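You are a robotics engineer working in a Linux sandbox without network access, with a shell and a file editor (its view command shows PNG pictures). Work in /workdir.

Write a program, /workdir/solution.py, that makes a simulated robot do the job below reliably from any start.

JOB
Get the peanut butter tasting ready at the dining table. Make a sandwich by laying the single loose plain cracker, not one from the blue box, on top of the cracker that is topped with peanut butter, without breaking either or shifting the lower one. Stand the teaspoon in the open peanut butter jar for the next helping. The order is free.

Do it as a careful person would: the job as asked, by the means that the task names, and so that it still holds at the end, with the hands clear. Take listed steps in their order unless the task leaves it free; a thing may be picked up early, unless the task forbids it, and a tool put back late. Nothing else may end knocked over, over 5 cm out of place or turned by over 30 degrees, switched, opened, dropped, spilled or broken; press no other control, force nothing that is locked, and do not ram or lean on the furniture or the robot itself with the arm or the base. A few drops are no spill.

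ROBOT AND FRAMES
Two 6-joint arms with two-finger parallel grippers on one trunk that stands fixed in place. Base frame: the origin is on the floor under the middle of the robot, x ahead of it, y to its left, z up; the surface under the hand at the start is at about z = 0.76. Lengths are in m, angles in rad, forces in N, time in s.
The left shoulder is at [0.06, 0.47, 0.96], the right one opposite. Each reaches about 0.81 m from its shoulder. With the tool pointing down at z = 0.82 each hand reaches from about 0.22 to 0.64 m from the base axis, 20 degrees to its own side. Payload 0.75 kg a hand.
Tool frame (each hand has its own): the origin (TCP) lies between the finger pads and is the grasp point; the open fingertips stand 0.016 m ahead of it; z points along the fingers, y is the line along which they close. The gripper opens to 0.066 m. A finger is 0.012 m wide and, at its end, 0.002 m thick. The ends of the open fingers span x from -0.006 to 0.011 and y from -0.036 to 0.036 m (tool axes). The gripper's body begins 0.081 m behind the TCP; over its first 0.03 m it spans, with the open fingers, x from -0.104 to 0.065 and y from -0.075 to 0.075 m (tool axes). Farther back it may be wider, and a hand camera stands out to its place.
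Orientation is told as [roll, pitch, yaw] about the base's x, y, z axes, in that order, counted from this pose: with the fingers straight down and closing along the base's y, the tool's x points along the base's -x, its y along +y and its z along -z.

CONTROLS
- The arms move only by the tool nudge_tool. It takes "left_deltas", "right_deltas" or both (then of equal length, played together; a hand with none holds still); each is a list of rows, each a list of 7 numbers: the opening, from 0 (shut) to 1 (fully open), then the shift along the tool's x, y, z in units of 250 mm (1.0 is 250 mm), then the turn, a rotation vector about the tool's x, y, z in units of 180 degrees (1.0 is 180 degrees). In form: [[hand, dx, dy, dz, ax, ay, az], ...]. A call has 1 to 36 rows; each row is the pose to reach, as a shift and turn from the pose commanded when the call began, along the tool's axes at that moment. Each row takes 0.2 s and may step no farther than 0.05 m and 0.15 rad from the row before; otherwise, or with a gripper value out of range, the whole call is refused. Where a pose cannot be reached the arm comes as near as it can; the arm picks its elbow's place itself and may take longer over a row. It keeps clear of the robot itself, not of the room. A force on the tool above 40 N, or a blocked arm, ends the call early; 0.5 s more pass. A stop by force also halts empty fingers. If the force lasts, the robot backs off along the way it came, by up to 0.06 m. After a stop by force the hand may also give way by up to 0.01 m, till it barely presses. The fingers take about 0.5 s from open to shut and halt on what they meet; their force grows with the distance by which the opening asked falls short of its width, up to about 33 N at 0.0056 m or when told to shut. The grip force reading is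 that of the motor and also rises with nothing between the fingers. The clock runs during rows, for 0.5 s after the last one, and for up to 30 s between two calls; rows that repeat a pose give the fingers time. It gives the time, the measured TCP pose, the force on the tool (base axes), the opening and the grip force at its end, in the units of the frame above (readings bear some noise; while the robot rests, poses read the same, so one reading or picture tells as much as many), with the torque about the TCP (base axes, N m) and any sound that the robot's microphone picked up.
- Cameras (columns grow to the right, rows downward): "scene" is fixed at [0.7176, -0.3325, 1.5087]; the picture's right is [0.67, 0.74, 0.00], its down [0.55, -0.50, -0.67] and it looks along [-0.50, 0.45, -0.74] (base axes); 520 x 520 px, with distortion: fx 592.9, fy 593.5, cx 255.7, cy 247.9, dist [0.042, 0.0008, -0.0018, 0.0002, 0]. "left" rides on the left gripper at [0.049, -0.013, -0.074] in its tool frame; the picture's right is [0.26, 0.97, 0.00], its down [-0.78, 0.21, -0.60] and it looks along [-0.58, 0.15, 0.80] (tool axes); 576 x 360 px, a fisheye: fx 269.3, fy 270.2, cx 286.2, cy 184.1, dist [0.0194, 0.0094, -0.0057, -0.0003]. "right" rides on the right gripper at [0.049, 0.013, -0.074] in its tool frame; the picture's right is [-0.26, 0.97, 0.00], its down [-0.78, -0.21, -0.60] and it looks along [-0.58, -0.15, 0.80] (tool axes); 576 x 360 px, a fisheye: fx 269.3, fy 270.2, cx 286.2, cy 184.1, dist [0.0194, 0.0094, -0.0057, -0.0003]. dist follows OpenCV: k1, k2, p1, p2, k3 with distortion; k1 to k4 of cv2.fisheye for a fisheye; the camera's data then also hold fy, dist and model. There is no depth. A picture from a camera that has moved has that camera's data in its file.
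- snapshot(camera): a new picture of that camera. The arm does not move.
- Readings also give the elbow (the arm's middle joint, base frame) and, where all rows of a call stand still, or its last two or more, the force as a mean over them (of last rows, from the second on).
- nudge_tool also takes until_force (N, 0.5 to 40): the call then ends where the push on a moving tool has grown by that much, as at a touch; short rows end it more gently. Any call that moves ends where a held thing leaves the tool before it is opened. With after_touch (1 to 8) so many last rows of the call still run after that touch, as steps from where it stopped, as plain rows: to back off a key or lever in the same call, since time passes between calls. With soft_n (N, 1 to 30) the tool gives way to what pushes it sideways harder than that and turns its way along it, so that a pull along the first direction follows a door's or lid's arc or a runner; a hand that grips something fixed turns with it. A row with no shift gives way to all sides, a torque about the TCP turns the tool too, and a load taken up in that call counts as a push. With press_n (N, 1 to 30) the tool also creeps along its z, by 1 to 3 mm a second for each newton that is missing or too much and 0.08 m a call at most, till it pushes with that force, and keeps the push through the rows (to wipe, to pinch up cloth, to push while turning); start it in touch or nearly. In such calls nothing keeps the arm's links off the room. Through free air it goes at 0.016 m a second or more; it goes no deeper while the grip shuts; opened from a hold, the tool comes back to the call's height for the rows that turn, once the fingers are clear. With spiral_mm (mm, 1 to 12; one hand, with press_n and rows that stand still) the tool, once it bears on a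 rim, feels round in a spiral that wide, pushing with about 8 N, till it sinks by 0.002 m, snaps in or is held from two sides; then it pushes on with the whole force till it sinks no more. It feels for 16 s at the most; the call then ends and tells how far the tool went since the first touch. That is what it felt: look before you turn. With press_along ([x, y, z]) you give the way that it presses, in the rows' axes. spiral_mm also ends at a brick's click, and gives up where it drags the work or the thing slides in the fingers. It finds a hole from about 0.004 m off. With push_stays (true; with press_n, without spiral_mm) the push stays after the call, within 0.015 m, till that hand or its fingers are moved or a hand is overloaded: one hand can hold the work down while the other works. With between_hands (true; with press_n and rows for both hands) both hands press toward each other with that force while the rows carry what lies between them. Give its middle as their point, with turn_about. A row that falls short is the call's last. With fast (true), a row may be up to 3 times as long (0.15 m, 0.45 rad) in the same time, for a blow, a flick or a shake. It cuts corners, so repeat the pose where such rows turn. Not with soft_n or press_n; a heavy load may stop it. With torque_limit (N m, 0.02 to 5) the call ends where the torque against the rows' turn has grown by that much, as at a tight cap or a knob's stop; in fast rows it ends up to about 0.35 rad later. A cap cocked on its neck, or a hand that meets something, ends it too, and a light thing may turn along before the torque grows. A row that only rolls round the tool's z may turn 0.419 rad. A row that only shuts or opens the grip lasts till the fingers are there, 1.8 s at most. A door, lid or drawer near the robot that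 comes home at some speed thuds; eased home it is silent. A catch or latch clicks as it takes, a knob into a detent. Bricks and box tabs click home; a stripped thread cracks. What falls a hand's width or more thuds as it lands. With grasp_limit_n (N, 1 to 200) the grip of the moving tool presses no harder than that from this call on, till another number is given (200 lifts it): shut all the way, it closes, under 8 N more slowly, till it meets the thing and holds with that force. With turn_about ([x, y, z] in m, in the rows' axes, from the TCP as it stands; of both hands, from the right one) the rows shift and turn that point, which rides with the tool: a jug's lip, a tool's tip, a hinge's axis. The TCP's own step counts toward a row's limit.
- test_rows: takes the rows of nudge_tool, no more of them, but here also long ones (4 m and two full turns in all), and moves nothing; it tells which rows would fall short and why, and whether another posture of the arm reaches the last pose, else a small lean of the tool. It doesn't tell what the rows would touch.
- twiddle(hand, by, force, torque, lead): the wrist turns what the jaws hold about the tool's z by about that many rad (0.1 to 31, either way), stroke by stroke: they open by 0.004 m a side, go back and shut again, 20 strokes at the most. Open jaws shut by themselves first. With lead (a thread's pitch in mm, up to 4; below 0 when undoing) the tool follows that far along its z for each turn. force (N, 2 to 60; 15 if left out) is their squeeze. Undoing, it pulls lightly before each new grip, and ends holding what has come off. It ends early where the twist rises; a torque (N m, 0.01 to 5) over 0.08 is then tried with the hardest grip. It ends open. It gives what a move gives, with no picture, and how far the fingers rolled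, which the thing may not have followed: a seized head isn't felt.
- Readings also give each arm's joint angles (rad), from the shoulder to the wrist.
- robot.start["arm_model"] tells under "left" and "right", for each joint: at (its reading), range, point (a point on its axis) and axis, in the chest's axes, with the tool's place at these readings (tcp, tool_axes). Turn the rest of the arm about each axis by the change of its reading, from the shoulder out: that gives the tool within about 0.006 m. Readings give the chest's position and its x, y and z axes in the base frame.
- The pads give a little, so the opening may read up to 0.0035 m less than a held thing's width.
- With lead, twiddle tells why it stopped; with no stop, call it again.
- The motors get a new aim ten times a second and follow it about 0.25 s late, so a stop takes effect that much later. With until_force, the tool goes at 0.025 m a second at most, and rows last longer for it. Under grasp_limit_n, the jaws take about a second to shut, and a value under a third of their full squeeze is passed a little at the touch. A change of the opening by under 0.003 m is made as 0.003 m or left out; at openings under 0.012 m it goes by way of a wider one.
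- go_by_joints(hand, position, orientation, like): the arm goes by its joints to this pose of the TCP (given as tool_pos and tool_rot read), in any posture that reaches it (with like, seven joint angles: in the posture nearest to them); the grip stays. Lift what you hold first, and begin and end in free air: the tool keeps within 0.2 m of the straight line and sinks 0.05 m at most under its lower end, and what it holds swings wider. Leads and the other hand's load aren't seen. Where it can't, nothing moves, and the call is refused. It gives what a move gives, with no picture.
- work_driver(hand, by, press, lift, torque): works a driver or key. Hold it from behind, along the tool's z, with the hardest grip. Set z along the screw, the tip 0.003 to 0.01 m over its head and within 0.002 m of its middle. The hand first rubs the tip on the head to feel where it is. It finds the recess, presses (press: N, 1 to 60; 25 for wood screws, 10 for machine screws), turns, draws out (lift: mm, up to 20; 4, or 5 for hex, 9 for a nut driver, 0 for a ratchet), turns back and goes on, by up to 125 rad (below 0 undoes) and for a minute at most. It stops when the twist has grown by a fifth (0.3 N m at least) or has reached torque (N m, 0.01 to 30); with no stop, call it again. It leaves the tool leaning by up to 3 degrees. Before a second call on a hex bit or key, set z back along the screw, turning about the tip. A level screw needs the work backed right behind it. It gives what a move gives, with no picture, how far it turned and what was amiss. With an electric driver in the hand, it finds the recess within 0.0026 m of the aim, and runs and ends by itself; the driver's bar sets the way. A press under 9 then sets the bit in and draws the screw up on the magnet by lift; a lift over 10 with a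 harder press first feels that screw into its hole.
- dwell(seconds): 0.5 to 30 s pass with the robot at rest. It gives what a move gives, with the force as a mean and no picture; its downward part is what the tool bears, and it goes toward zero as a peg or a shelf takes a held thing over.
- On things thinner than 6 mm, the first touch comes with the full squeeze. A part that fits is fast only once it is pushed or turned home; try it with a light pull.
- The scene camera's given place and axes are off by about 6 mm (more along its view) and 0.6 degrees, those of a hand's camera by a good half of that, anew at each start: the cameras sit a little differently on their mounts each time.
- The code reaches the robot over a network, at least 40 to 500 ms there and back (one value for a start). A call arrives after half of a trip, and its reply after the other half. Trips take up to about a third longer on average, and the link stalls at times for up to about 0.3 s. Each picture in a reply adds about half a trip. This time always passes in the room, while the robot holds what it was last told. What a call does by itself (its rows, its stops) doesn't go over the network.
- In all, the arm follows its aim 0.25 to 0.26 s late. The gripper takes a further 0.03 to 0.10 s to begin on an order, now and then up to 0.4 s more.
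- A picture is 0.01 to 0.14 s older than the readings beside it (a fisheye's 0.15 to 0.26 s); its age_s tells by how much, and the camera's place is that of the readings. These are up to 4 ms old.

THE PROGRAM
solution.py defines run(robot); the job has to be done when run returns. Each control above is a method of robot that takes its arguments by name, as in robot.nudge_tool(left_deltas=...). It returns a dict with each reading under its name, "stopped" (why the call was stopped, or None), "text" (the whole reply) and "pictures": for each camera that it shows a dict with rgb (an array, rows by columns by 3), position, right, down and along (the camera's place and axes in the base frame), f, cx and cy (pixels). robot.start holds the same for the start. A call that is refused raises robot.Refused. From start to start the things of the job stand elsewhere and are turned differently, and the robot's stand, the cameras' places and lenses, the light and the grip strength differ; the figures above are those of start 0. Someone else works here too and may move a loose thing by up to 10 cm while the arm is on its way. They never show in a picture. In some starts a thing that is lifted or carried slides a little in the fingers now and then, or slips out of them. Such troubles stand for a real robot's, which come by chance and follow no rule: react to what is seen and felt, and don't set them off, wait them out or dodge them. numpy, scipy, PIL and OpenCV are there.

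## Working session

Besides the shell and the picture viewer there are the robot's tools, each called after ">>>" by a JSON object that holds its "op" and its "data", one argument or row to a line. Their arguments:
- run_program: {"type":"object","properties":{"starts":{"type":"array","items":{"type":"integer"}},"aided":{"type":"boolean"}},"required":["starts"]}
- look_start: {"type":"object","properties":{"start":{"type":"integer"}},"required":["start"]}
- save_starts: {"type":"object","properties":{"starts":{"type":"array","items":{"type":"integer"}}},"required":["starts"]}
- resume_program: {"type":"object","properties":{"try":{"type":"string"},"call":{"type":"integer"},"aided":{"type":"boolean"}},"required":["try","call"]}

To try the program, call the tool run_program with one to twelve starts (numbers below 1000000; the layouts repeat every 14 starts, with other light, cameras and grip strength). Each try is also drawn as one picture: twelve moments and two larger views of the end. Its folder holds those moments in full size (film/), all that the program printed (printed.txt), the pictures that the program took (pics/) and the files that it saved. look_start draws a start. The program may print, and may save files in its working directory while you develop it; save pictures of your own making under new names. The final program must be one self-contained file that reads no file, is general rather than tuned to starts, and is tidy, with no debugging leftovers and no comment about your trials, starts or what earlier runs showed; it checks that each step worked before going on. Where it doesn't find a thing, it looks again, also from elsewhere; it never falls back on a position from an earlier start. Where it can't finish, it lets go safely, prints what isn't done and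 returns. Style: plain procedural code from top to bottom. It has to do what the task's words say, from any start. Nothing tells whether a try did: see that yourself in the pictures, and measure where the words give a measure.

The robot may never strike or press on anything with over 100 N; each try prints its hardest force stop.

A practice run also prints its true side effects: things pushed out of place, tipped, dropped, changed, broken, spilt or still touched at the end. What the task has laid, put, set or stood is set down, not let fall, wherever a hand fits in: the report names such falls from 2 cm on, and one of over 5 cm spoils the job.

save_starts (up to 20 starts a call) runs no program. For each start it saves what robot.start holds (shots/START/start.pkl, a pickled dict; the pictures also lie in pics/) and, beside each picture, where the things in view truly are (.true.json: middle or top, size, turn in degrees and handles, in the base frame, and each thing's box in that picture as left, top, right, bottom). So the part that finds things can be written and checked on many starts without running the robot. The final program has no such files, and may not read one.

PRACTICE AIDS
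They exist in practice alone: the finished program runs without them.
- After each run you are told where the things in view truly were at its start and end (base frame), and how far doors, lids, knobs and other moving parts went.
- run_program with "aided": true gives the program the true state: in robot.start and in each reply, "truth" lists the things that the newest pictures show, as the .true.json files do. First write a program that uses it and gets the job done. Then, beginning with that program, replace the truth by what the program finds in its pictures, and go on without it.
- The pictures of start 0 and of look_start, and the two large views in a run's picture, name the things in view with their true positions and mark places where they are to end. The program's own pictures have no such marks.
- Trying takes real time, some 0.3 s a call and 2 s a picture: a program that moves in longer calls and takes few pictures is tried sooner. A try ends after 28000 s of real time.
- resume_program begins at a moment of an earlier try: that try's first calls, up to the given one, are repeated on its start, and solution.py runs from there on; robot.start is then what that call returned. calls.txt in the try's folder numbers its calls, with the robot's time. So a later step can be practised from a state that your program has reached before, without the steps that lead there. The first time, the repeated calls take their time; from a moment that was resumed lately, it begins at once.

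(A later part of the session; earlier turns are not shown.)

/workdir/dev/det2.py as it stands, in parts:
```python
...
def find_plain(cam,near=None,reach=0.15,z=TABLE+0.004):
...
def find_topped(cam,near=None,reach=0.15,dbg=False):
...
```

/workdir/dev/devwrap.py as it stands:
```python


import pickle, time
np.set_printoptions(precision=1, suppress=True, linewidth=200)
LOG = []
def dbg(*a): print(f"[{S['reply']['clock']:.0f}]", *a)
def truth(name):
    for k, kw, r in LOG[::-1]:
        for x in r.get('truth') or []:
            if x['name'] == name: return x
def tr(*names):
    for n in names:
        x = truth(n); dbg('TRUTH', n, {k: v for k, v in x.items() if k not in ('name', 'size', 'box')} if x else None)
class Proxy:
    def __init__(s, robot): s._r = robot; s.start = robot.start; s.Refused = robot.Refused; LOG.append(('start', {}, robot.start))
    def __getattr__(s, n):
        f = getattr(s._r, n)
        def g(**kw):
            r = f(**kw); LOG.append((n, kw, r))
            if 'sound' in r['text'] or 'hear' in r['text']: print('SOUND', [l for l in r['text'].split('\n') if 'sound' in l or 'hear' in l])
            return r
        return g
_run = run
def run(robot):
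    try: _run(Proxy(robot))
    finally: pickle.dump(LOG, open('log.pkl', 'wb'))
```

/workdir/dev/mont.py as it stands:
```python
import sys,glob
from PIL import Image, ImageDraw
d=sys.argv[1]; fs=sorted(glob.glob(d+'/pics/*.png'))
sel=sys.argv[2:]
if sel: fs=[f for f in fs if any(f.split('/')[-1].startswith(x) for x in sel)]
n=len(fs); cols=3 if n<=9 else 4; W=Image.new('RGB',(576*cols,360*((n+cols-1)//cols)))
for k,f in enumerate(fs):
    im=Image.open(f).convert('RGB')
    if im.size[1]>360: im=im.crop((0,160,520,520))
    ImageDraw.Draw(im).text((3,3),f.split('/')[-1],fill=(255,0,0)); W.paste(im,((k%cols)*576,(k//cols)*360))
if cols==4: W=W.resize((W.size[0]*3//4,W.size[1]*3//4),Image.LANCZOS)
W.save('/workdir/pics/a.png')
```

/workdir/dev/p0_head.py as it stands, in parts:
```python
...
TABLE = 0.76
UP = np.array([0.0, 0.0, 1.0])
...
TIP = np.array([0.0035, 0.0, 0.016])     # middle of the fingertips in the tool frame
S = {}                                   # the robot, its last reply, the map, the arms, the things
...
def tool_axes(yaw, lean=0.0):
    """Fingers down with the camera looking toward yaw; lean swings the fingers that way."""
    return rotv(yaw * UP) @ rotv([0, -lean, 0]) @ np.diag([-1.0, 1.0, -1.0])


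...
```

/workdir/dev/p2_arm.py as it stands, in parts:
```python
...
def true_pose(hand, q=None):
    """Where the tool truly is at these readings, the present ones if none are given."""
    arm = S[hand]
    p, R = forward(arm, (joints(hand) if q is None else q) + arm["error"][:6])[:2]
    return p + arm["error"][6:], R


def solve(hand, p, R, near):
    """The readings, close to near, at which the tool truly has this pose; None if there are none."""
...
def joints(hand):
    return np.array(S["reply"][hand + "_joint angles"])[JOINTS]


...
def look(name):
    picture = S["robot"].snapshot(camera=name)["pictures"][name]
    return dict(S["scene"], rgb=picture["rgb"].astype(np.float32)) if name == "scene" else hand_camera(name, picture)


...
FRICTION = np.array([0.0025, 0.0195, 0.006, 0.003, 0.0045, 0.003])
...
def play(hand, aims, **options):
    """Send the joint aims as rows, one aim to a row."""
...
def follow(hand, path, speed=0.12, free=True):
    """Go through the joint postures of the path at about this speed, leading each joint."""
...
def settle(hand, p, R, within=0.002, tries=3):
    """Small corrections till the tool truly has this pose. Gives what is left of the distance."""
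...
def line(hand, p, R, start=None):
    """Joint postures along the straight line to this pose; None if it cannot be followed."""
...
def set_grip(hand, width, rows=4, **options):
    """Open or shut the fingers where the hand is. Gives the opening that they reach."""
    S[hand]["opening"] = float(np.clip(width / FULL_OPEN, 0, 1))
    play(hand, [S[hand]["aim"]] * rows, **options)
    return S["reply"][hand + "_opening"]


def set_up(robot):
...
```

```bash
cd /workdir; cut -c1-260 runs/009_start0/printed.txt | grep -v "seen "
```

```text
[12]    settle [-1.6  3.1  5.7] [-1.3 -1.1 -0.1] [9.5, -6.4, 6.0]
[16]    settle [-1.8 -0.2  1.9] [ 0.2 -0.1  0.2] [-7.5, -11.5, 2.7]
[17]    settle [-0.8 -0.3 -0.5] [-0.   0.2 -0.1] [-8.9, -12.7, 0.7]
[17] [ 838.3  313.   -65.  1396.3]
[20]    settle [ 1.2  0.7 -0.9] [ 0.   0.2 -0.3] [1.0, 2.8, 4.9]
[20] [ 855.2  313.   -64.  1396.3]
[22] 0.008 [315.  -64.  768.8] [2.9, 1.8, 5.1]
[24] 0.002 [312.1 -63.9 762.1] [-3.1, -4.7, 3.3]
[25] -0.002 [312.  -64.1 761.2] [-3.3, -5.3, 10.3]
[26] -0.005 [312.  -64.1 760.2] [-1.1, -2.2, 14.6]
[26] [ 819.1  314.   -64.  1396.3] [311.9 -64.3 759.9]
[26] TRUTH plain cracker {'centre': [0.316, -0.064, 0.762], 'yaw': -11.0, 'tilt': 0, 'foot_top_z': [0.76, 0.764]}
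[32] 0.0632 3.3
clock: 32.4
left_tool_pos: [0.2514, 0.3584, 1.085]
left_tool_rot: [0.01, -0.052, 0.018]
left_contact_force: [4.6, -1.4, 0.7]
left_mean force: [4.41, -2.15, 0.58]
left_ft_torque: [-0.11, -0.04, -0.01]
left_opening: 0.0659
left_grip_force: 0.1
left_joint angles: [0.562, -0.476, 0.0, 1.944, -0.037, 1.637, 0.576]
left_elbow: [-0.0111, 0.5149, 1.254]
right_tool_pos: [0.3159, -0.0621, 0.7792]
right_tool_rot: [0.035, 0.032, -0.237]
right_contact_force: [-1.2, -2.3, 15.3]
right_mean force: [-1.69, -1.18, 15.97]
right_ft_torque: [-0.84, 0.21, -0.01]
right_opening: 0.0632
right_grip_force: 3.3
right_joint angles: [0.993, 0.679, 0.0, 1.524, 0.052, 0.916, 1.199]
right_elbow: [0.188, -0.273, 1.1559]
right joints allow a turn about the tool's z of: [1.745, -4.189]
chest position: [-0.0001, -0.0001, 0.9602]
chest axes: [[1.0, 0.0, 0.0003], [0.0, 1.0, 0.0001], [-0.0003, -0.0001, 1.0]]
[32] TRUTH plain cracker {'centre': [0.316, -0.064, 0.762], 'yaw': -11.0, 'tilt': 0, 'foot_top_z': [0.76, 0.764]}
[34] 0.0632 2.7
[36]    settle [0.2 0.4 2.1] [-0.1 -0.   0.3] [-0.2, 0.0, -8.1]
[38]    settle [ 0.6  0.9 -2.2] [-0.1 -0.1 -0.1] [1.8, 4.2, 5.7]
[39]    settle [-1.2 -1.1  0.3] [-0.2  0.2 -0.1] [7.2, 11.2, -6.6]
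[39] TRUTH plain cracker {'centre': [0.316, -0.064, 0.762], 'yaw': -11.0, 'tilt': 0, 'foot_top_z': [0.76, 0.764]}
[39] 0.0047 0.1 [312.  -65.4 790. ]
[44]    settle [-1.7  1.1 -1.7] [ 0.4  0.4 -0.1] [-15.9, -11.6, 2.1]
[45]    settle [-1.1 -0.4 -1.7] [0.2 0.3 0. ] [-8.8, -6.5, 2.6]
[46]    settle [ 1.   0.1 -0.1] [ 0.2 -0.1 -0. ] [-8.7, -8.2, 1.2]
[46] TRUTH plain cracker {'centre': [0.316, -0.064, 0.762], 'yaw': -11.0, 'tilt': 0, 'foot_top_z': [0.76, 0.764]}
[46] TRUTH topped cracker {'centre': [0.471, -0.136, 0.762], 'yaw': 169.0, 'tilt': 0, 'foot_top_z': [0.76, 0.764]}
[48] 0.02 [ 468.9 -134.9  781.2] [-7.2, -6.5, 4.4] 0.0
[48] TRUTH plain cracker {'centre': [0.316, -0.064, 0.762], 'yaw': -11.0, 'tilt': 0, 'foot_top_z': [0.76, 0.764]}
[48] TRUTH topped cracker {'centre': [0.471, -0.136, 0.762], 'yaw': 169.0, 'tilt': 0, 'foot_top_z': [0.76, 0.764]}
[48] TRUTH peanut butter dollop {'centre': [0.47, -0.136, 0.769], 'corners': [[0.475, -0.154, 0.768], [0.486, -0.13, 0.77], [0.458, -0.122, 0.769], [0.451, -0.132, 0.768]], 'top_z': 0.776}
[50] 0.016 [ 466.1 -134.8  776.1] [1.9, 2.3, 5.0] 0.0
[50] TRUTH plain cracker {'centre': [0.316, -0.064, 0.762], 'yaw': -11.0, 'tilt': 0, 'foot_top_z': [0.76, 0.764]}
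[50] TRUTH topped cracker {'centre': [0.471, -0.136, 0.762], 'yaw': 169.0, 'tilt': 0, 'foot_top_z': [0.76, 0.764]}
[50] TRUTH peanut butter dollop {'centre': [0.47, -0.136, 0.769], 'corners': [[0.475, -0.154, 0.768], [0.486, -0.13, 0.77], [0.458, -0.122, 0.769], [0.451, -0.132, 0.768]], 'top_z': 0.776}
[52] 0.013 [ 466.3 -135.4  772.2] [-12.8, -10.4, 4.5] 0.0
[52] TRUTH plain cracker {'centre': [0.316, -0.064, 0.762], 'yaw': -11.0, 'tilt': 0, 'foot_top_z': [0.76, 0.764]}
[52] TRUTH topped cracker {'centre': [0.471, -0.136, 0.762], 'yaw': 169.0, 'tilt': 0, 'foot_top_z': [0.76, 0.764]}
[52] TRUTH peanut butter dollop {'centre': [0.47, -0.136, 0.769], 'corners': [[0.475, -0.155, 0.765], [0.487, -0.13, 0.769], [0.458, -0.121, 0.769], [0.452, -0.132, 0.768]], 'top_z': 0.775}
[54] 0.01 [ 467.2 -134.5  771.2] [-4.2, -2.8, 6.6] 0.0
[54] TRUTH plain cracker {'centre': [0.316, -0.064, 0.762], 'yaw': -11.0, 'tilt': 0, 'foot_top_z': [0.76, 0.764]}
[54] TRUTH topped cracker {'centre': [0.471, -0.136, 0.762], 'yaw': 169.0, 'tilt': 0, 'foot_top_z': [0.76, 0.764]}
[54] TRUTH peanut butter dollop {'centre': [0.471, -0.136, 0.768], 'corners': [[0.476, -0.154, 0.764], [0.488, -0.129, 0.769], [0.458, -0.121, 0.769], [0.452, -0.132, 0.768]], 'top_z': 0.775}
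[56] 0.007 [ 468.2 -134.   769.9] [-14.5, -11.3, 4.6] 0.0
[56] TRUTH plain cracker {'centre': [0.316, -0.064, 0.762], 'yaw': -11.0, 'tilt': 0, 'foot_top_z': [0.76, 0.764]}
[56] TRUTH topped cracker {'centre': [0.471, -0.136, 0.762], 'yaw': 169.0, 'tilt': 0, 'foot_top_z': [0.76, 0.764]}
[56] TRUTH peanut butter dollop {'centre': [0.471, -0.135, 0.768], 'corners': [[0.476, -0.154, 0.764], [0.491, -0.127, 0.768], [0.458, -0.12, 0.769], [0.452, -0.132, 0.767]], 'top_z': 0.774}
[58] TRUTH plain cracker {'centre': [0.316, -0.064, 0.762], 'yaw': -11.0, 'tilt': 0, 'foot_top_z': [0.76, 0.764]}
[58] TRUTH topped cracker {'centre': [0.466, -0.165, 0.762], 'yaw': 162.0, 'tilt': 0, 'foot_top_z': [0.76, 0.764]}
[58] TRUTH peanut butter dollop {'centre': [0.466, -0.166, 0.767], 'corners': [[0.468, -0.187, 0.764], [0.487, -0.16, 0.768], [0.455, -0.149, 0.769], [0.447, -0.16, 0.766]], 'top_z': 0.772}
[62]    settle [-0.7  0.2 -2.3] [-0.6  0.1 -0.3] [1.0, -0.3, -8.6]
[63]    settle [-0.9  1.4 -1.2] [0.3 0.2 0.2] [19.4, 14.8, -2.6]
[64]    settle [-1.1 -2.5 -0.9] [-0.5  0.4  0.1] [10.9, 9.1, -4.6]
[66]    settle [1.4 0.2 0.4] [ 0.3 -0.3 -0.2] [1.3, 1.6, -6.9]
[66] TRUTH plain cracker {'centre': [0.316, -0.064, 0.762], 'yaw': -11.0, 'tilt': 0, 'foot_top_z': [0.76, 0.764]}
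[66] TRUTH topped cracker {'centre': [0.465, -0.167, 0.762], 'yaw': 161.0, 'tilt': 0, 'foot_top_z': [0.76, 0.764]}
[66] TRUTH peanut butter dollop {'centre': [0.464, -0.167, 0.768], 'corners': [[0.466, -0.188, 0.765], [0.486, -0.161, 0.768], [0.454, -0.15, 0.769], [0.446, -0.161, 0.767]], 'top_z': 0.773}





                                                                                                                                                                                                                                                                    
```

```bash
cd /workdir/dev; cat > e5.py <<'EOF'
def goto(h,p,R,speed=0.12,within=0.002):
    follow(h,line(h,p,R),speed); return settle(h,p,R,within,3)
def tipz(h):
    p,R=true_pose(h); return (p+R@TIP)*1000
def ease(h,share):
    arm=S[h]; q=joints(h); p,R=true_pose(h)
    way=np.sign(solve(h,p+0.01*UP,R,q)-q)*(np.abs(solve(h,p+0.01*UP,R,q)-q)>0.002)
    play(h,[q+arm['sag']+share*way*FRICTION]*2)
def run(robot):
    cams=set_up(robot)
    pl=find_plain(cams[0]); tp=find_topped(cams[0])
    goto('left',np.array([0.25,0.35,1.08]),tool_axes(0),within=0.02)
    h='right'
    for z in (0.06,0.02,0.02,0.02):
        yaw=(pl[3]+np.pi/4)%(np.pi/2)-np.pi/4; R=tool_axes(yaw)
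        goto(h,np.array([pl[1],pl[2],TABLE+z])-R@TIP,R)
        c=look(h); old=pl; pl=find_plain(c,pl[1:3],0.15); dbg(np.array(pl)*1000)
        if z<0.03 and np.hypot(old[1]-pl[1],old[2]-pl[2])<0.003: break
    for z in (0.006,-0.002):
        follow(h,line(h,np.array([pl[1],pl[2],TABLE+z])-R@TIP,R),0.03,free=z>0.005); dbg(z,tipz(h),S['reply'][h+'_contact_force'])
    for share in (-0.5,0,0.5,0.8):
        ease(h,share); dbg(share,tipz(h),S['reply'][h+'_contact_force'])
    c=look(h); dbg(np.array(find_plain(c,pl[1:3],0.06))*1000,tipz(h)); tr('plain cracker')
    dbg(set_grip(h,0,rows=2,grasp_limit_n=4),S['reply'][h+'_grip_force']); look(h); tr('plain cracker')
    if S['reply'][h+'_opening']>0.056: dbg(set_grip(h,0,rows=2,grasp_limit_n=7),S['reply'][h+'_grip_force']); look(h); tr('plain cracker')
    goto(h,np.array([pl[1],pl[2],TABLE+0.03])-R@TIP,R,speed=0.05); look(h); tr('plain cracker'); dbg(S['reply'][h+'_opening'],S['reply'][h+'_grip_force'],tipz(h))
    if S['reply'][h+'_opening']<0.045: return
    yaw=(tp[3]+np.pi/4)%(np.pi/2)-np.pi/4; R=tool_axes(yaw)
    goto(h,np.array([tp[1],tp[2],TABLE+0.03])-R@TIP,R); look(h); look('scene'); tr('plain cracker','topped cracker')
    for z in (0.02,0.016,0.013,0.010,0.007):
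        p=np.array([tp[1],tp[2],TABLE+z])-R@TIP
        follow(h,line(h,p,R),0.02,free=z>0.018); dbg(z,tipz(h),S['reply'][h+'_contact_force'],S['reply'][h+'_opening']); look(h); tr('plain cracker','topped cracker','peanut butter dollop')
    set_grip(h,0.066); look(h); tr('plain cracker','topped cracker','peanut butter dollop')
    goto(h,np.array([tp[1],tp[2],TABLE+0.08])-R@TIP,R,speed=0.05); look(h); tr('plain cracker','topped cracker','peanut butter dollop'); print('\n'*5+' '*1500)
EOF
cat p0_head.py p1_map.py p2_arm.py det2.py e5.py devwrap.py > ../solution.py
```

```text
(no output)
```

>>> {"op": "run_program", "data": {
  "starts": [0],
  "aided": true
}}

```text
start 0: the program ran to its end; ended at 59 s after 38 calls; force stops 0; side effects: none; picture: runs/010_start0/film.png
truly, at the start (base frame, m): plain cracker middle [0.316, -0.064, 0.762], turned -11.0 degrees; topped cracker middle [0.471, -0.136, 0.762], turned 169.0 degrees; teaspoon middle [0.282, 0.154, 0.767], turned -85.0 degrees; peanut butter jar middle [0.448, 0.139, 0.808], turned 26.0 degrees; mini pumpkin middle [0.39, -0.428, 0.957], turned -160.0 degrees; peanut butter dollop middle [0.47, -0.136, 0.769]; browning dial middle [0.37, -0.357, 0.809], turned to 100.0 degrees (shut 0.0, open 250.0); frozen button middle [0.443, -0.374, 0.837], slid to -0.0 (shut 0.0, open 0.002); reheat button middle [0.443, -0.374, 0.813], slid to -0.0 (shut 0.0, open 0.002); jar lid middle [0.599, 0.044, 0.77], turned 180.0 degrees; cancel button middle [0.443, -0.374, 0.789], slid to -0.0 (shut 0.0, open 0.002); toaster lever middle [0.392, -0.478, 0.865], slid to -0.0 (shut 0.0, open 0.06); silk flower bunch middle [0.374, -0.555, 1.049], turned 180.0 degrees; snack plate middle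 [0.565, 0.385, 0.77], turned 180.0 degrees
truly, at the end (base frame, m): plain cracker middle [0.468, -0.131, 0.771], turned -11.0 degrees; topped cracker middle [0.472, -0.149, 0.762], turned 170.0 degrees; teaspoon middle [0.282, 0.154, 0.767], turned -85.0 degrees; peanut butter jar middle [0.448, 0.139, 0.808], turned 26.0 degrees; peanut butter dollop middle [0.471, -0.151, 0.767]; jar lid middle [0.599, 0.044, 0.77], turned 180.0 degrees; frozen button middle [0.443, -0.374, 0.837], slid to -0.0 (shut 0.0, open 0.002); reheat button middle [0.443, -0.374, 0.813], slid to -0.0 (shut 0.0, open 0.002); browning dial middle [0.37, -0.357, 0.809], turned to 100.0 degrees (shut 0.0, open 250.0); tasting card middle [0.67, -0.018, 0.76], its own corners [[0.766, 0.028, 0.76], [0.597, 0.06, 0.76], [0.574, -0.064, 0.76], [0.743, -0.096, 0.76]], 100% lying open; cancel button middle [0.443, -0.374, 0.789], slid to -0.0 (shut 0.0, open 0.002); pepper shaker cap middle [0.603, -0.382, 0.864], turned 180.0 degrees; pepper shaker middle [0.603, -0.382, 0.826], turned 180.0 degrees; salt shaker cap middle [0.663, -0.382, 0.864], turned 180.0 degrees; salt shaker middle [0.663, -0.382, 0.826], turned 180.0 degrees; mini pumpkin middle [0.39, -0.428, 0.957], turned -160.0 degrees
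truly, parts that move: browning dial turns from 0 (shut) to 250 (open) degrees: 100 at the start, 100 to 100 on the way, 100 at the end; frozen button slides from 0 (shut) to 2 (open) mm: -0 at the start, -0 to -0 on the way, -0 at the end; reheat button slides from 0 (shut) to 2 (open) mm: -0 at the start, -0 to -0 on the way, -0 at the end; cancel button slides from 0 (shut) to 2 (open) mm: -0 at the start, -0 to -0 on the way, -0 at the end; toaster lever slides from 0 (shut) to 60 (open) mm: -0 at the start, -0 to -0 on the way, -0 at the end
49, 0.762], 'yaw': 170.0, 'tilt': 0, 'foot_top_z': [0.76, 0.764]}
[53] TRUTH peanut butter dollop {'centre': [0.471, -0.151, 0.767], 'corners': [[0.489, -0.164, 0.768], [0.492, -0.142, 0.769], [0.46, -0.133, 0.769], [0.453, -0.156, 0.765]], 'top_z': 0.771}
[56]    settle [-0.1 -2.  -2.6] [-0.3  0.1 -0.1] [-0.1, 0.0, -7.9]
[58]    settle [0.2 1.2 4.1] [ 0.1  0.2 -0.1] [-1.1, -2.4, -7.2]
[59]    settle [ 0.8  0.  -0.4] [ 0.1 -0.3  0.2] [18.2, 13.2, -2.5]
[59]    seen right 18 [-0.8  0.6 -0.3] [-0.1  0.1  0.1] err [ 11.8   2.5   7.8 -49.3  10.  -17.7  -1.1   5.3   0.2]
[59] TRUTH plain cracker {'centre': [0.468, -0.131, 0.771], 'yaw': -11.0, 'tilt': 17, 'foot_top_z': [0.76, 0.781]}
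[59] TRUTH topped cracker {'centre': [0.472, -0.149, 0.762], 'yaw': 170.0, 'tilt': 0, 'foot_top_z': [0.76, 0.764]}
[59] TRUTH peanut butter dollop {'centre': [0.471, -0.151, 0.767], 'corners': [[0.489, -0.164, 0.768], [0.492, -0.142, 0.769], [0.46, -0.133, 0.769], [0.453, -0.156, 0.765]], 'top_z': 0.771}
```

```bash
cd /workdir; cut -c1-260 runs/010_start0/printed.txt | grep -v "seen "
```

```text
[11]    settle [-1.5  3.1  5.6] [-1.2 -0.9  0. ] [9.5, -6.4, 6.0]
[16]    settle [-1.8  0.2  2. ] [0.1 0.  0.2] [-7.6, -11.6, 2.7]
[17]    settle [-0.5 -0.8 -1. ] [-0.1  0.1 -0.1] [-8.0, -11.2, 2.5]
[17] [ 841.3  313.   -65.  1396.3]
[19]    settle [ 3.2 -0.4  0. ] [ 0.  -0.3 -0.2] [1.4, 2.7, 5.0]
[20]    settle [ 0.  -0.3  0.5] [-0.2 -0.1  0.4] [9.4, 13.3, -7.2]
[20] [ 843.4  313.   -64.  1396.3]
[23] 0.006 [312.5 -63.1 766.6] [0.0, 1.0, 4.7]
[24] -0.002 [313.2 -63.7 759.5] [1.0, 3.5, 9.8]
[25] -0.5 [313.2 -63.7 759.5] [-0.4, -0.4, 2.5]
[26] 0 [313.8 -64.  759.5] [-0.8, -1.1, -2.4]
[27] 0.5 [314.2 -64.3 759.5] [3.4, 5.7, -4.0]
[28] 0.8 [314.5 -63.9 760.7] [-2.5, -2.8, -6.6]
[28] [ 825.1  313.   -64.  1396.3] [315.  -63.8 761.3]
[28] TRUTH plain cracker {'centre': [0.316, -0.064, 0.762], 'yaw': -11.0, 'tilt': 0, 'foot_top_z': [0.76, 0.764]}
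[31] 0.053 3.7
[31] TRUTH plain cracker {'centre': [0.316, -0.063, 0.763], 'yaw': -11.0, 'tilt': 0, 'foot_top_z': [0.76, 0.765]}
[34]    settle [ 1.  -1.  -1.4] [-0.1  0.3 -0.5] [-0.9, 0.0, -8.4]
[34] TRUTH plain cracker {'centre': [0.314, -0.064, 0.789], 'yaw': -11.0, 'tilt': 1, 'foot_top_z': [0.787, 0.792]}
[34] 0.053 4.1 [313.7 -64.5 788.8]
[39]    settle [-2.   1.7 -1.9] [0.1 0.3 0.3] [-15.0, -11.0, 0.9]
[40]    settle [ 0.   1.  -0.3] [-0.1 -0.  -0.1] [2.1, 1.6, -7.2]
[40] TRUTH plain cracker {'centre': [0.468, -0.134, 0.792], 'yaw': -11.0, 'tilt': 0, 'foot_top_z': [0.789, 0.794]}
[40] TRUTH topped cracker {'centre': [0.471, -0.136, 0.762], 'yaw': 169.0, 'tilt': 0, 'foot_top_z': [0.76, 0.764]}
[43] 0.02 [ 467.2 -133.6  780.9] [1.5, 3.2, 4.9] 0.053
[43] TRUTH plain cracker {'centre': [0.468, -0.134, 0.782], 'yaw': -10.0, 'tilt': 0, 'foot_top_z': [0.78, 0.784]}
[43] TRUTH topped cracker {'centre': [0.471, -0.136, 0.762], 'yaw': 169.0, 'tilt': 0, 'foot_top_z': [0.76, 0.764]}
[43] TRUTH peanut butter dollop {'centre': [0.47, -0.136, 0.769], 'corners': [[0.475, -0.154, 0.768], [0.486, -0.13, 0.77], [0.458, -0.122, 0.769], [0.451, -0.132, 0.768]], 'top_z': 0.776}
[45] 0.016 [ 467.1 -136.   775.9] [-1.7, -1.1, 5.0] 0.053
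[45] TRUTH plain cracker {'centre': [0.469, -0.136, 0.777], 'yaw': -10.0, 'tilt': 1, 'foot_top_z': [0.775, 0.78]}
[45] TRUTH topped cracker {'centre': [0.471, -0.136, 0.762], 'yaw': 169.0, 'tilt': 0, 'foot_top_z': [0.76, 0.764]}
[45] TRUTH peanut butter dollop {'centre': [0.47, -0.136, 0.769], 'corners': [[0.475, -0.155, 0.765], [0.486, -0.13, 0.77], [0.458, -0.122, 0.769], [0.451, -0.132, 0.768]], 'top_z': 0.775}
[46] 0.013 [ 467.1 -134.9  774. ] [-0.4, -2.0, 5.7] 0.053
[46] TRUTH plain cracker {'centre': [0.468, -0.136, 0.774], 'yaw': -10.0, 'tilt': 0, 'foot_top_z': [0.772, 0.777]}
[46] TRUTH topped cracker {'centre': [0.471, -0.137, 0.762], 'yaw': 170.0, 'tilt': 0, 'foot_top_z': [0.76, 0.764]}
[46] TRUTH peanut butter dollop {'centre': [0.47, -0.138, 0.768], 'corners': [[0.476, -0.156, 0.764], [0.486, -0.131, 0.77], [0.458, -0.123, 0.77], [0.451, -0.134, 0.766]], 'top_z': 0.773}
[48] 0.01 [ 468.4 -133.5  772.5] [-6.4, -6.3, 5.7] 0.053
[48] TRUTH plain cracker {'centre': [0.47, -0.133, 0.773], 'yaw': -10.0, 'tilt': 1, 'foot_top_z': [0.771, 0.776]}
[48] TRUTH topped cracker {'centre': [0.471, -0.148, 0.762], 'yaw': 171.0, 'tilt': 0, 'foot_top_z': [0.76, 0.764]}
[48] TRUTH peanut butter dollop {'centre': [0.47, -0.149, 0.767], 'corners': [[0.487, -0.16, 0.768], [0.488, -0.141, 0.769], [0.458, -0.134, 0.77], [0.454, -0.155, 0.765]], 'top_z': 0.771}
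[50] 0.007 [ 467.7 -132.8  771.6] [-15.4, -10.3, 5.8] 0.053
[50] TRUTH plain cracker {'centre': [0.469, -0.133, 0.772], 'yaw': -10.0, 'tilt': 0, 'foot_top_z': [0.769, 0.774]}
[50] TRUTH topped cracker {'centre': [0.471, -0.149, 0.762], 'yaw': 171.0, 'tilt': 0, 'foot_top_z': [0.76, 0.764]}
[50] TRUTH peanut butter dollop {'centre': [0.471, -0.151, 0.767], 'corners': [[0.49, -0.164, 0.767], [0.492, -0.142, 0.768], [0.46, -0.134, 0.769], [0.453, -0.157, 0.764]], 'top_z': 0.77}
[53] TRUTH plain cracker {'centre': [0.468, -0.131, 0.771], 'yaw': -11.0, 'tilt': 17, 'foot_top_z': [0.76, 0.781]}
[53] TRUTH topped cracker {'centre': [0.472, -0.149, 0.762], 'yaw': 170.0, 'tilt': 0, 'foot_top_z': [0.76, 0.764]}
[53] TRUTH peanut butter dollop {'centre': [0.471, -0.151, 0.767], 'corners': [[0.489, -0.164, 0.768], [0.492, -0.142, 0.769], [0.46, -0.133, 0.769], [0.453, -0.156, 0.765]], 'top_z': 0.771}
[56]    settle [-0.1 -2.  -2.6] [-0.3  0.1 -0.1] [-0.1, 0.0, -7.9]
[58]    settle [0.2 1.2 4.1] [ 0.1  0.2 -0.1] [-1.1, -2.4, -7.2]
[59]    settle [ 0.8  0.  -0.4] [ 0.1 -0.3  0.2] [18.2, 13.2, -2.5]
[59] TRUTH plain cracker {'centre': [0.468, -0.131, 0.771], 'yaw': -11.0, 'tilt': 17, 'foot_top_z': [0.76, 0.781]}
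[59] TRUTH topped cracker {'centre': [0.472, -0.149, 0.762], 'yaw': 170.0, 'tilt': 0, 'foot_top_z': [0.76, 0.764]}
[59] TRUTH peanut butter dollop {'centre': [0.471, -0.151, 0.767], 'corners': [[0.489, -0.164, 0.768], [0.492, -0.142, 0.769], [0.46, -0.133, 0.769], [0.453, -0.156, 0.765]], 'top_z': 0.771}





                                                                                                                                                                                                                                                                    
```

```bash
cd /workdir; ls runs/010_start0/pics | grep png | tr '\n' ' '; ls runs/010_start0 runs/010_start0/film; python3 dev/mont.py runs/010_start0 
```

```text
000_left.png 000_right.png 000_scene.png 006_right.png 009_right.png 018_right.png 020_right.png 023_right.png 027_right.png 028_scene.png 030_right.png 032_right.png 035_right.png 037_right.png 039_right.png 042_right.png 047_right.png runs/010_start0:
calls.txt
film
film.png
log.pkl
pics
printed.txt
solution.py

runs/010_start0/film:
00_0s.png
01_11s.png
02_17s.png
03_23s.png
04_28s.png
05_34s.png
06_40s.png
07_41s.png
08_46s.png
09_53s.png
10_59s.png
11_59s.png
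```

View /workdir/pics/a.png

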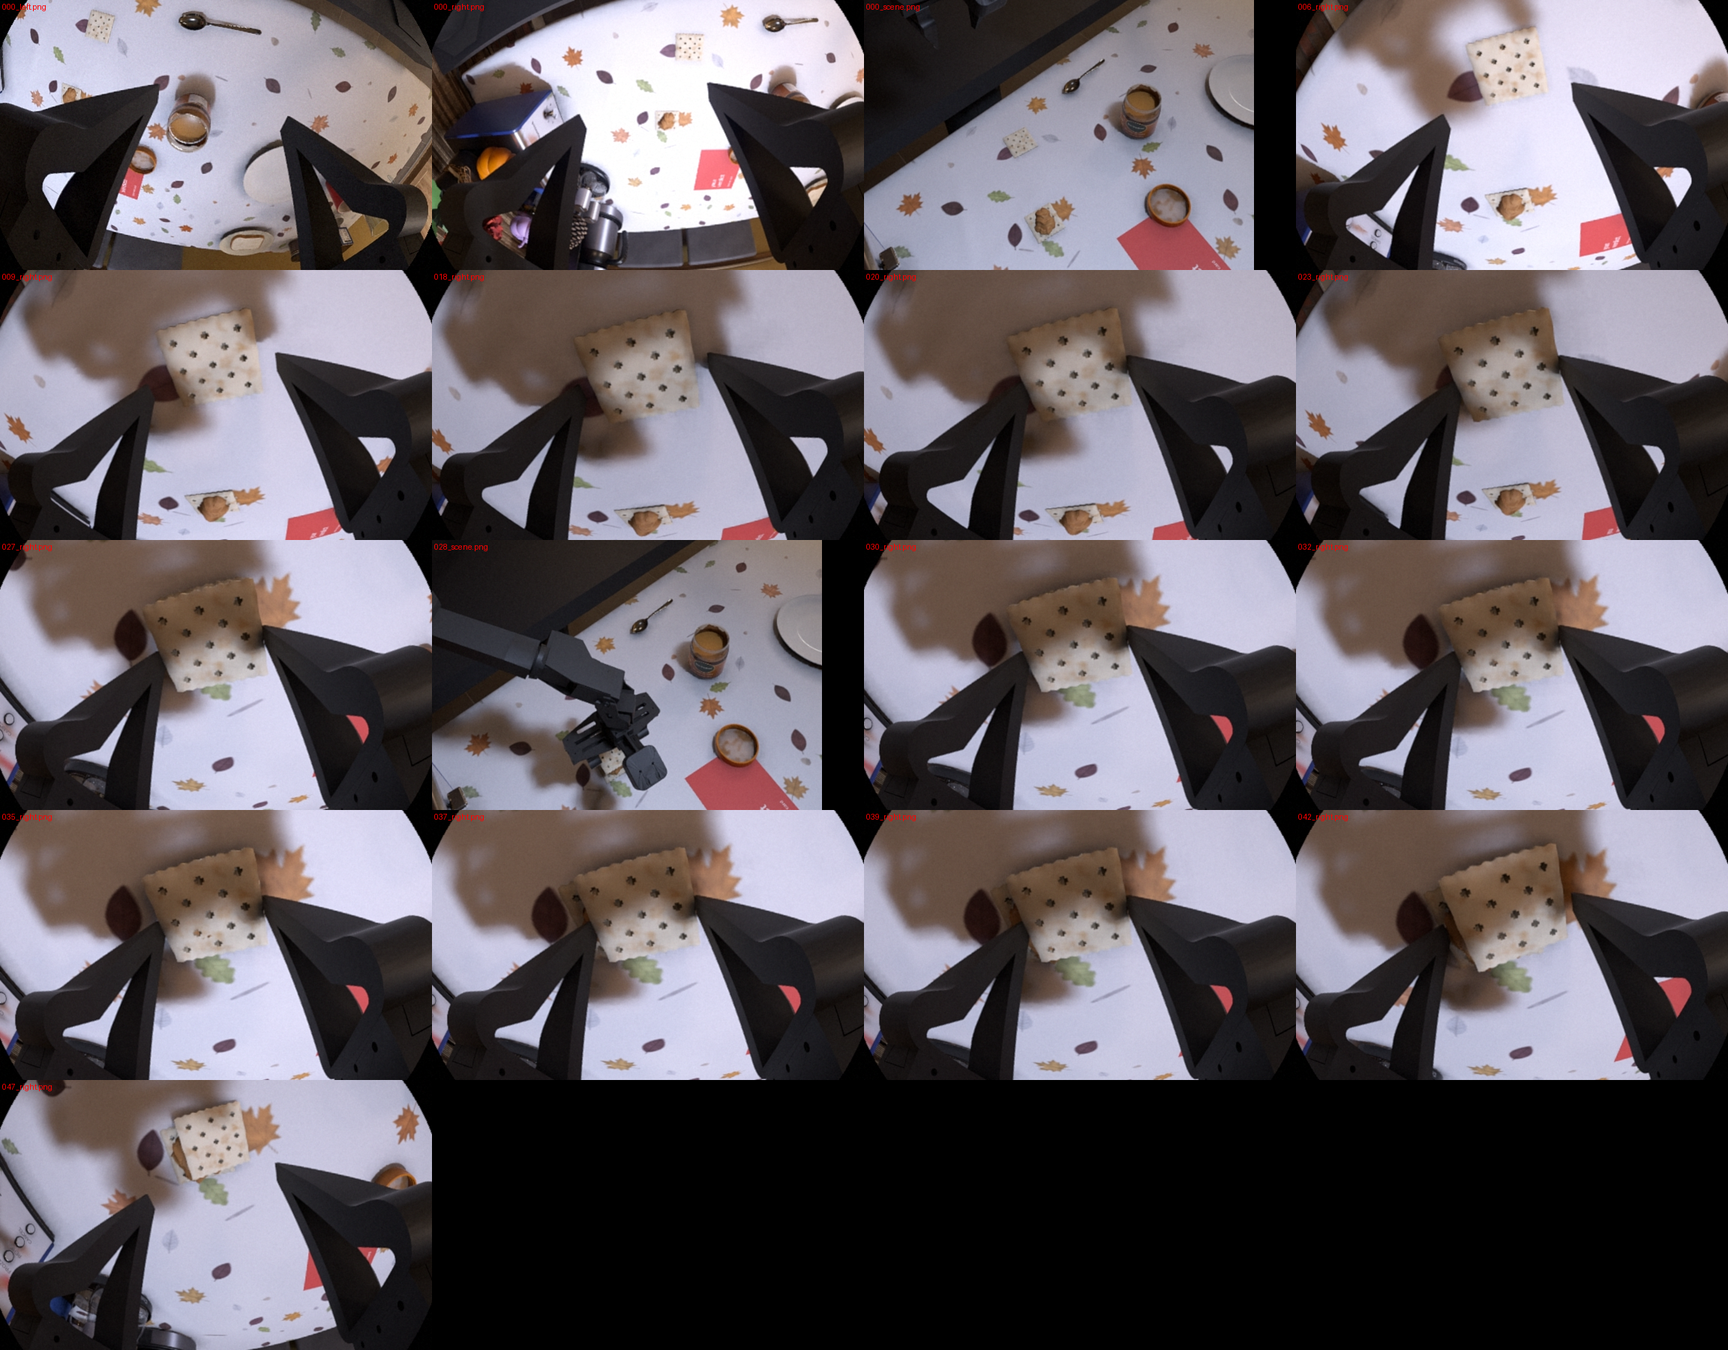

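View /workdir/runs/010_start0/film.png

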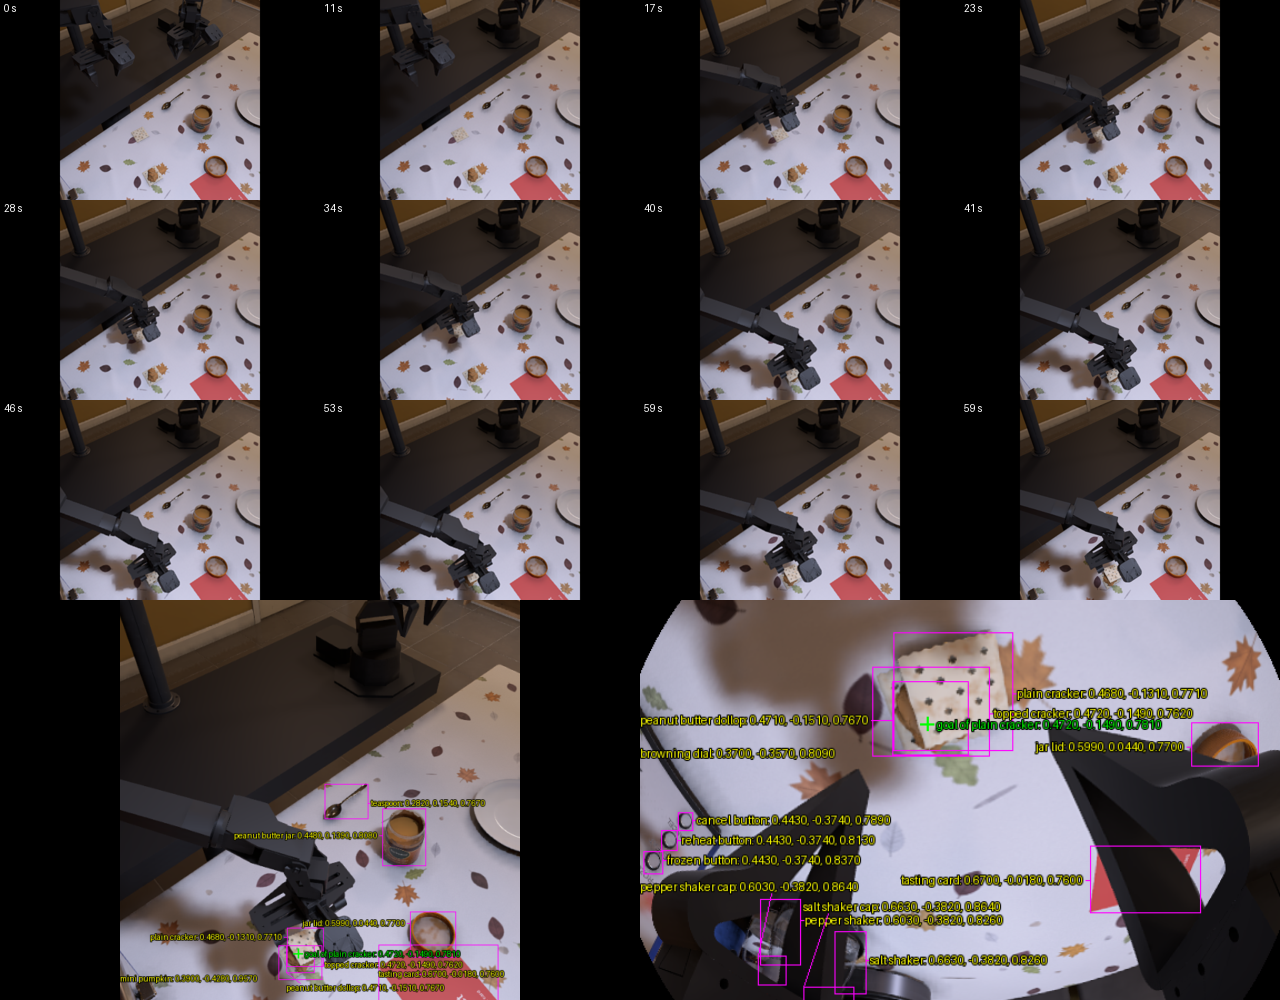

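```bash
cd /workdir; head -40 runs/010_start0/calls.txt | cut -c1-150; cd dev; cat > devwrap.py <<'EOF'


import pickle, time
np.set_printoptions(precision=1, suppress=True, linewidth=200)
LOG = []
def dbg(*a):
    if len(LOG) >= len(OLD): print(f"[{S['reply']['clock']:.0f}|{len(LOG)-1}]", *a)
def truth(name):
    for k, kw, r in LOG[::-1]:
        for x in r.get('truth') or []:
            if x['name'] == name: return x
def tr(*names):
    for n in names:
        x = truth(n); dbg('TRUTH', n, ' '.join(f'{k}={v}' for k, v in x.items() if k not in ('name', 'size', 'box', 'corners')) if x else None)
OLD = pickle.load(open(f'/workdir/runs/{REPLAY[0]}/log.pkl', 'rb'))[:REPLAY[1] + 1] if 'REPLAY' in globals() else []
class Proxy:
    def __init__(s, robot):
        s._r = robot; s.start = OLD[0][2] if OLD else robot.start; s.Refused = robot.Refused; LOG.append(('start', {}, s.start))
    def __getattr__(s, n):
        f = getattr(s._r, n)
        def g(**kw):
            if len(LOG) < len(OLD):
                assert OLD[len(LOG)][0] == n, (len(LOG), n)
                LOG.append(OLD[len(LOG)]); return LOG[-1][2]
            r = f(**kw); LOG.append((n, kw, r))
            if 'sound' in r['text'] or 'hear' in r['text']: dbg('SOUND', [l for l in r['text'].split('\n') if 'sound' in l or 'hear' in l])
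            return r
        return g
_run = run
def run(robot):
    try: _run(Proxy(robot))
    finally: pickle.dump(LOG, open('log.pkl', 'wb')); print('\n' + ' ' * 1500)
EOF
python3 - <<'EOF'
s=open('e5.py').read()
a=s.index("    for z in (0.02,0.016,0.013")
s=s[:a]+'''    for z in ZS:
        p=np.array([tp[1]+DX,tp[2]+DY,TABLE+z])-R@TIP
        follow(h,line(h,p,R),0.02,free=z>0.018); dbg(z,tipz(h),S['reply'][h+'_contact_force'],S['reply'][h+'_opening']); look(h); tr('plain cracker','topped cracker','peanut butter dollop')
    set_grip(h,0.066); look(h); tr('plain cracker','topped cracker','peanut butter dollop')
    follow(h,line(h,np.array([tp[1],tp[2],TABLE+0.06])-R@TIP,R),speed=0.05); look(h); tr('plain cracker','topped cracker','peanut butter dollop')
    robot.dwell(seconds=10); look(h); tr('plain cracker','topped cracker','peanut butter dollop')
REPLAY=('010_start0',28); ZS=(0.0165,); DX=DY=0
'''
open('e5.py','w').write(s)
EOF
cat p0_head.py p1_map.py p2_arm.py det2.py e5.py devwrap.py > ../solution.py
```

```text
1 11.0 s nudge_tool
2 15.5 s nudge_tool
3 16.7 s nudge_tool
4 16.8 s snapshot
5 19.1 s nudge_tool
6 20.4 s nudge_tool
7 20.5 s snapshot
8 22.8 s nudge_tool
9 24.2 s nudge_tool
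10 25.2 s nudge_tool
11 26.2 s nudge_tool
12 27.2 s nudge_tool
13 28.2 s nudge_tool
14 28.3 s snapshot
15 31.4 s nudge_tool
16 31.5 s snapshot
17 34.1 s nudge_tool
18 34.2 s snapshot
19 39.0 s nudge_tool
20 40.2 s nudge_tool
21 40.3 s snapshot
22 40.9 s snapshot
23 42.6 s nudge_tool
24 42.7 s snapshot
25 44.6 s nudge_tool
26 44.7 s snapshot
27 46.4 s nudge_tool
28 46.5 s snapshot
29 48.4 s nudge_tool
30 48.5 s snapshot
31 50.5 s nudge_tool
32 50.7 s snapshot
33 52.8 s nudge_tool
34 52.9 s snapshot
35 56.4 s nudge_tool
36 57.6 s nudge_tool
37 58.9 s nudge_tool
38 59.0 s snapshot
```

```bash
cd /workdir/dev; sed -i "s/REPLAY=('010_start0',28)/REPLAY=('010_start0',22)/" e5.py; cat p0_head.py p1_map.py p2_arm.py det2.py e5.py devwrap.py > ../solution.py
```

```text
(no output)
```

>>> {"op": "resume_program", "data": {
  "try": "010_start0",
  "call": 22,
  "aided": true
}}

```text
start 0: the program ran to its end; ended at 66 s after 8 calls; force stops 0; side effects: none; picture: runs/011_start0/film.png
truly, at the start (base frame, m): plain cracker middle [0.316, -0.064, 0.762], turned -11.0 degrees; topped cracker middle [0.471, -0.136, 0.762], turned 169.0 degrees; teaspoon middle [0.282, 0.154, 0.767], turned -85.0 degrees; peanut butter jar middle [0.448, 0.139, 0.808], turned 26.0 degrees; mini pumpkin middle [0.39, -0.428, 0.957], turned -160.0 degrees; peanut butter dollop middle [0.47, -0.136, 0.769]; browning dial middle [0.37, -0.357, 0.809], turned to 100.0 degrees (shut 0.0, open 250.0); frozen button middle [0.443, -0.374, 0.837], slid to -0.0 (shut 0.0, open 0.002); reheat button middle [0.443, -0.374, 0.813], slid to -0.0 (shut 0.0, open 0.002); jar lid middle [0.599, 0.044, 0.77], turned 180.0 degrees; cancel button middle [0.443, -0.374,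 0.789], slid to -0.0 (shut 0.0, open 0.002); toaster lever middle [0.392, -0.478, 0.865], slid to -0.0 (shut 0.0, open 0.06); silk flower bunch middle [0.374, -0.555, 1.049], turned 180.0 degrees; snack plate middle [0.565, 0.385, 0.77], turned 180.0 degrees
truly, at the end (base frame, m): plain cracker middle [0.467, -0.136, 0.777], turned -10.0 degrees; topped cracker middle [0.473, -0.128, 0.762], turned 170.0 degrees; teaspoon middle [0.282, 0.154, 0.767], turned -85.0 degrees; peanut butter jar middle [0.448, 0.139, 0.808], turned 26.0 degrees; peanut butter dollop middle [0.472, -0.128, 0.769]; jar lid middle [0.599, 0.044, 0.77], turned 180.0 degrees; frozen button middle [0.443, -0.374, 0.837], slid to -0.0 (shut 0.0, open 0.002); reheat button middle [0.443, -0.374, 0.813], slid to -0.0 (shut 0.0, open 0.002); tasting card middle [0.67, -0.018, 0.76], its own corners [[0.766, 0.028, 0.76], [0.597, 0.06, 0.76], [0.574, -0.064, 0.76], [0.743, -0.096, 0.76]], 100% lying open; cancel button middle [0.443, -0.374, 0.789], slid to -0.0 (shut 0.0, open 0.002); browning dial middle [0.37, -0.357, 0.809], turned to 100.0 degrees (shut 0.0, open 250.0); pepper shaker cap middle [0.603, -0.382, 0.864], turned 180.0 degrees; pepper shaker middle [0.603, -0.382, 0.826], turned 180.0 degrees; salt shaker cap middle [0.663, -0.382, 0.864], turned 180.0 degrees; salt shaker middle [0.663, -0.382, 0.826], turned 180.0 degrees; mini pumpkin middle [0.39, -0.428, 0.957], turned -160.0 degrees
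truly, parts that move: browning dial turns from 0 (shut) to 250 (open) degrees: 100 at the start, 100 to 100 on the way, 100 at the end; frozen button slides from 0 (shut) to 2 (open) mm: -0 at the start, -0 to -0 on the way, -0 at the end; reheat button slides from 0 (shut) to 2 (open) mm: -0 at the start, -0 to -0 on the way, -0 at the end; cancel button slides from 0 (shut) to 2 (open) mm: -0 at the start, -0 to -0 on the way, -0 at the end; toaster lever slides from 0 (shut) to 60 (open) mm: -0 at the start, -0 to -0 on the way, -0 at the end
0 foot_top_z=[0.77, 0.784]
[52|26] TRUTH topped cracker centre=[0.473, -0.128, 0.762] yaw=170.0 tilt=0 foot_top_z=[0.76, 0.764]
[52|26] TRUTH peanut butter dollop centre=[0.472, -0.128, 0.769] top_z=0.776
[55|28]    seen right 16 [-0.3  0.7 -0.2] [0.1 0.1 0.1] err [ 13.    2.4   9.7 -51.1   8.3 -16.9  -0.3   5.1   0.7]
[55|28] TRUTH plain cracker centre=[0.467, -0.136, 0.777] yaw=-10.0 tilt=10 foot_top_z=[0.77, 0.784]
[55|28] TRUTH topped cracker centre=[0.473, -0.128, 0.762] yaw=170.0 tilt=0 foot_top_z=[0.76, 0.764]
[55|28] TRUTH peanut butter dollop centre=[0.472, -0.128, 0.769] top_z=0.776
[55|30]    seen right 16 [ 1.5 -0.1  3.4] [ 0.2 -0.4 -0.2] err [ 11.5  -3.1   7.4 -52.8   7.9 -15.   -0.1   5.1   0.8]
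[55|30] TRUTH plain cracker centre=[0.467, -0.136, 0.777] yaw=-10.0 tilt=10 foot_top_z=[0.77, 0.784]
[55|30] TRUTH topped cracker centre=[0.473, -0.128, 0.762] yaw=170.0 tilt=0 foot_top_z=[0.76, 0.764]
[55|30] TRUTH peanut butter dollop centre=[0.472, -0.128, 0.769] top_z=0.776
```

```bash
cd /workdir; d=$(ls -d runs/* | tail -1); echo $d; cut -c1-260 $d/printed.txt | grep -v "seen "
```

```text
runs/011_start0
[40|22] TRUTH plain cracker centre=[0.468, -0.134, 0.792] yaw=-11.0 tilt=0 foot_top_z=[0.789, 0.794]
[40|22] TRUTH topped cracker centre=[0.471, -0.136, 0.762] yaw=169.0 tilt=0 foot_top_z=[0.76, 0.764]
[50|23] 0.0165 [ 466.8 -133.9  776.7] [0.0, 0.2, 5.2] 0.053
[50|24] TRUTH plain cracker centre=[0.468, -0.135, 0.778] yaw=-10.0 tilt=0 foot_top_z=[0.776, 0.78]
[50|24] TRUTH topped cracker centre=[0.471, -0.135, 0.762] yaw=169.0 tilt=0 foot_top_z=[0.76, 0.764]
[50|24] TRUTH peanut butter dollop centre=[0.471, -0.134, 0.769] top_z=0.776
[52|26] TRUTH plain cracker centre=[0.467, -0.136, 0.777] yaw=-10.0 tilt=10 foot_top_z=[0.77, 0.784]
[52|26] TRUTH topped cracker centre=[0.473, -0.128, 0.762] yaw=170.0 tilt=0 foot_top_z=[0.76, 0.764]
[52|26] TRUTH peanut butter dollop centre=[0.472, -0.128, 0.769] top_z=0.776
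[55|28] TRUTH plain cracker centre=[0.467, -0.136, 0.777] yaw=-10.0 tilt=10 foot_top_z=[0.77, 0.784]
[55|28] TRUTH topped cracker centre=[0.473, -0.128, 0.762] yaw=170.0 tilt=0 foot_top_z=[0.76, 0.764]
[55|28] TRUTH peanut butter dollop centre=[0.472, -0.128, 0.769] top_z=0.776
[55|30] TRUTH plain cracker centre=[0.467, -0.136, 0.777] yaw=-10.0 tilt=10 foot_top_z=[0.77, 0.784]
[55|30] TRUTH topped cracker centre=[0.473, -0.128, 0.762] yaw=170.0 tilt=0 foot_top_z=[0.76, 0.764]
[55|30] TRUTH peanut butter dollop centre=[0.472, -0.128, 0.769] top_z=0.776

                                                                                                                                                                                                                                                                    
```

```bash
cd /workdir/dev; python3 - <<'EOF'
s=open('e5.py').read()
a=s.index("    for z in ZS")
s=s[:a]+'''    def st(tag):
        look(h); a,b,c=truth('plain cracker'),truth('topped cracker'),truth('peanut butter dollop')
        dbg(tag,tipz(h),S['reply'][h+'_opening'],'| top',a['centre'],a['tilt'],'| low',b['centre'],b['yaw'],'| d',c and (c['centre'],c['top_z']))
    for z in ZS:
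        p=np.array([tp[1]+DX,tp[2]+DY,TABLE+z])-R@TIP
        follow(h,line(h,p,R),0.02,free=z>0.018); st(z)
    for w in WS:
        set_grip(h,w,rows=1); st(w); st(w)
    follow(h,line(h,np.array([tp[1],tp[2],TABLE+0.05])-R@TIP,R),speed=0.05); st('up')
    robot.dwell(seconds=10); st('end')
REPLAY=('010_start0',22); ZS=(0.020,); DX=0.002; DY=-0.002; WS=(0.057,0.061,0.066)
'''
open('e5.py','w').write(s)
EOF
cat p0_head.py p1_map.py p2_arm.py det2.py e5.py devwrap.py > ../solution.py; cat > ../last.sh <<'EOF'
#!/bin/bash
cd /workdir; d=$(ls -d runs/* | tail -1); echo $d; cut -c1-260 $d/printed.txt | grep -v "seen \|^ *$"
EOF
chmod +x ../last.sh
```

```text
(no output)
```

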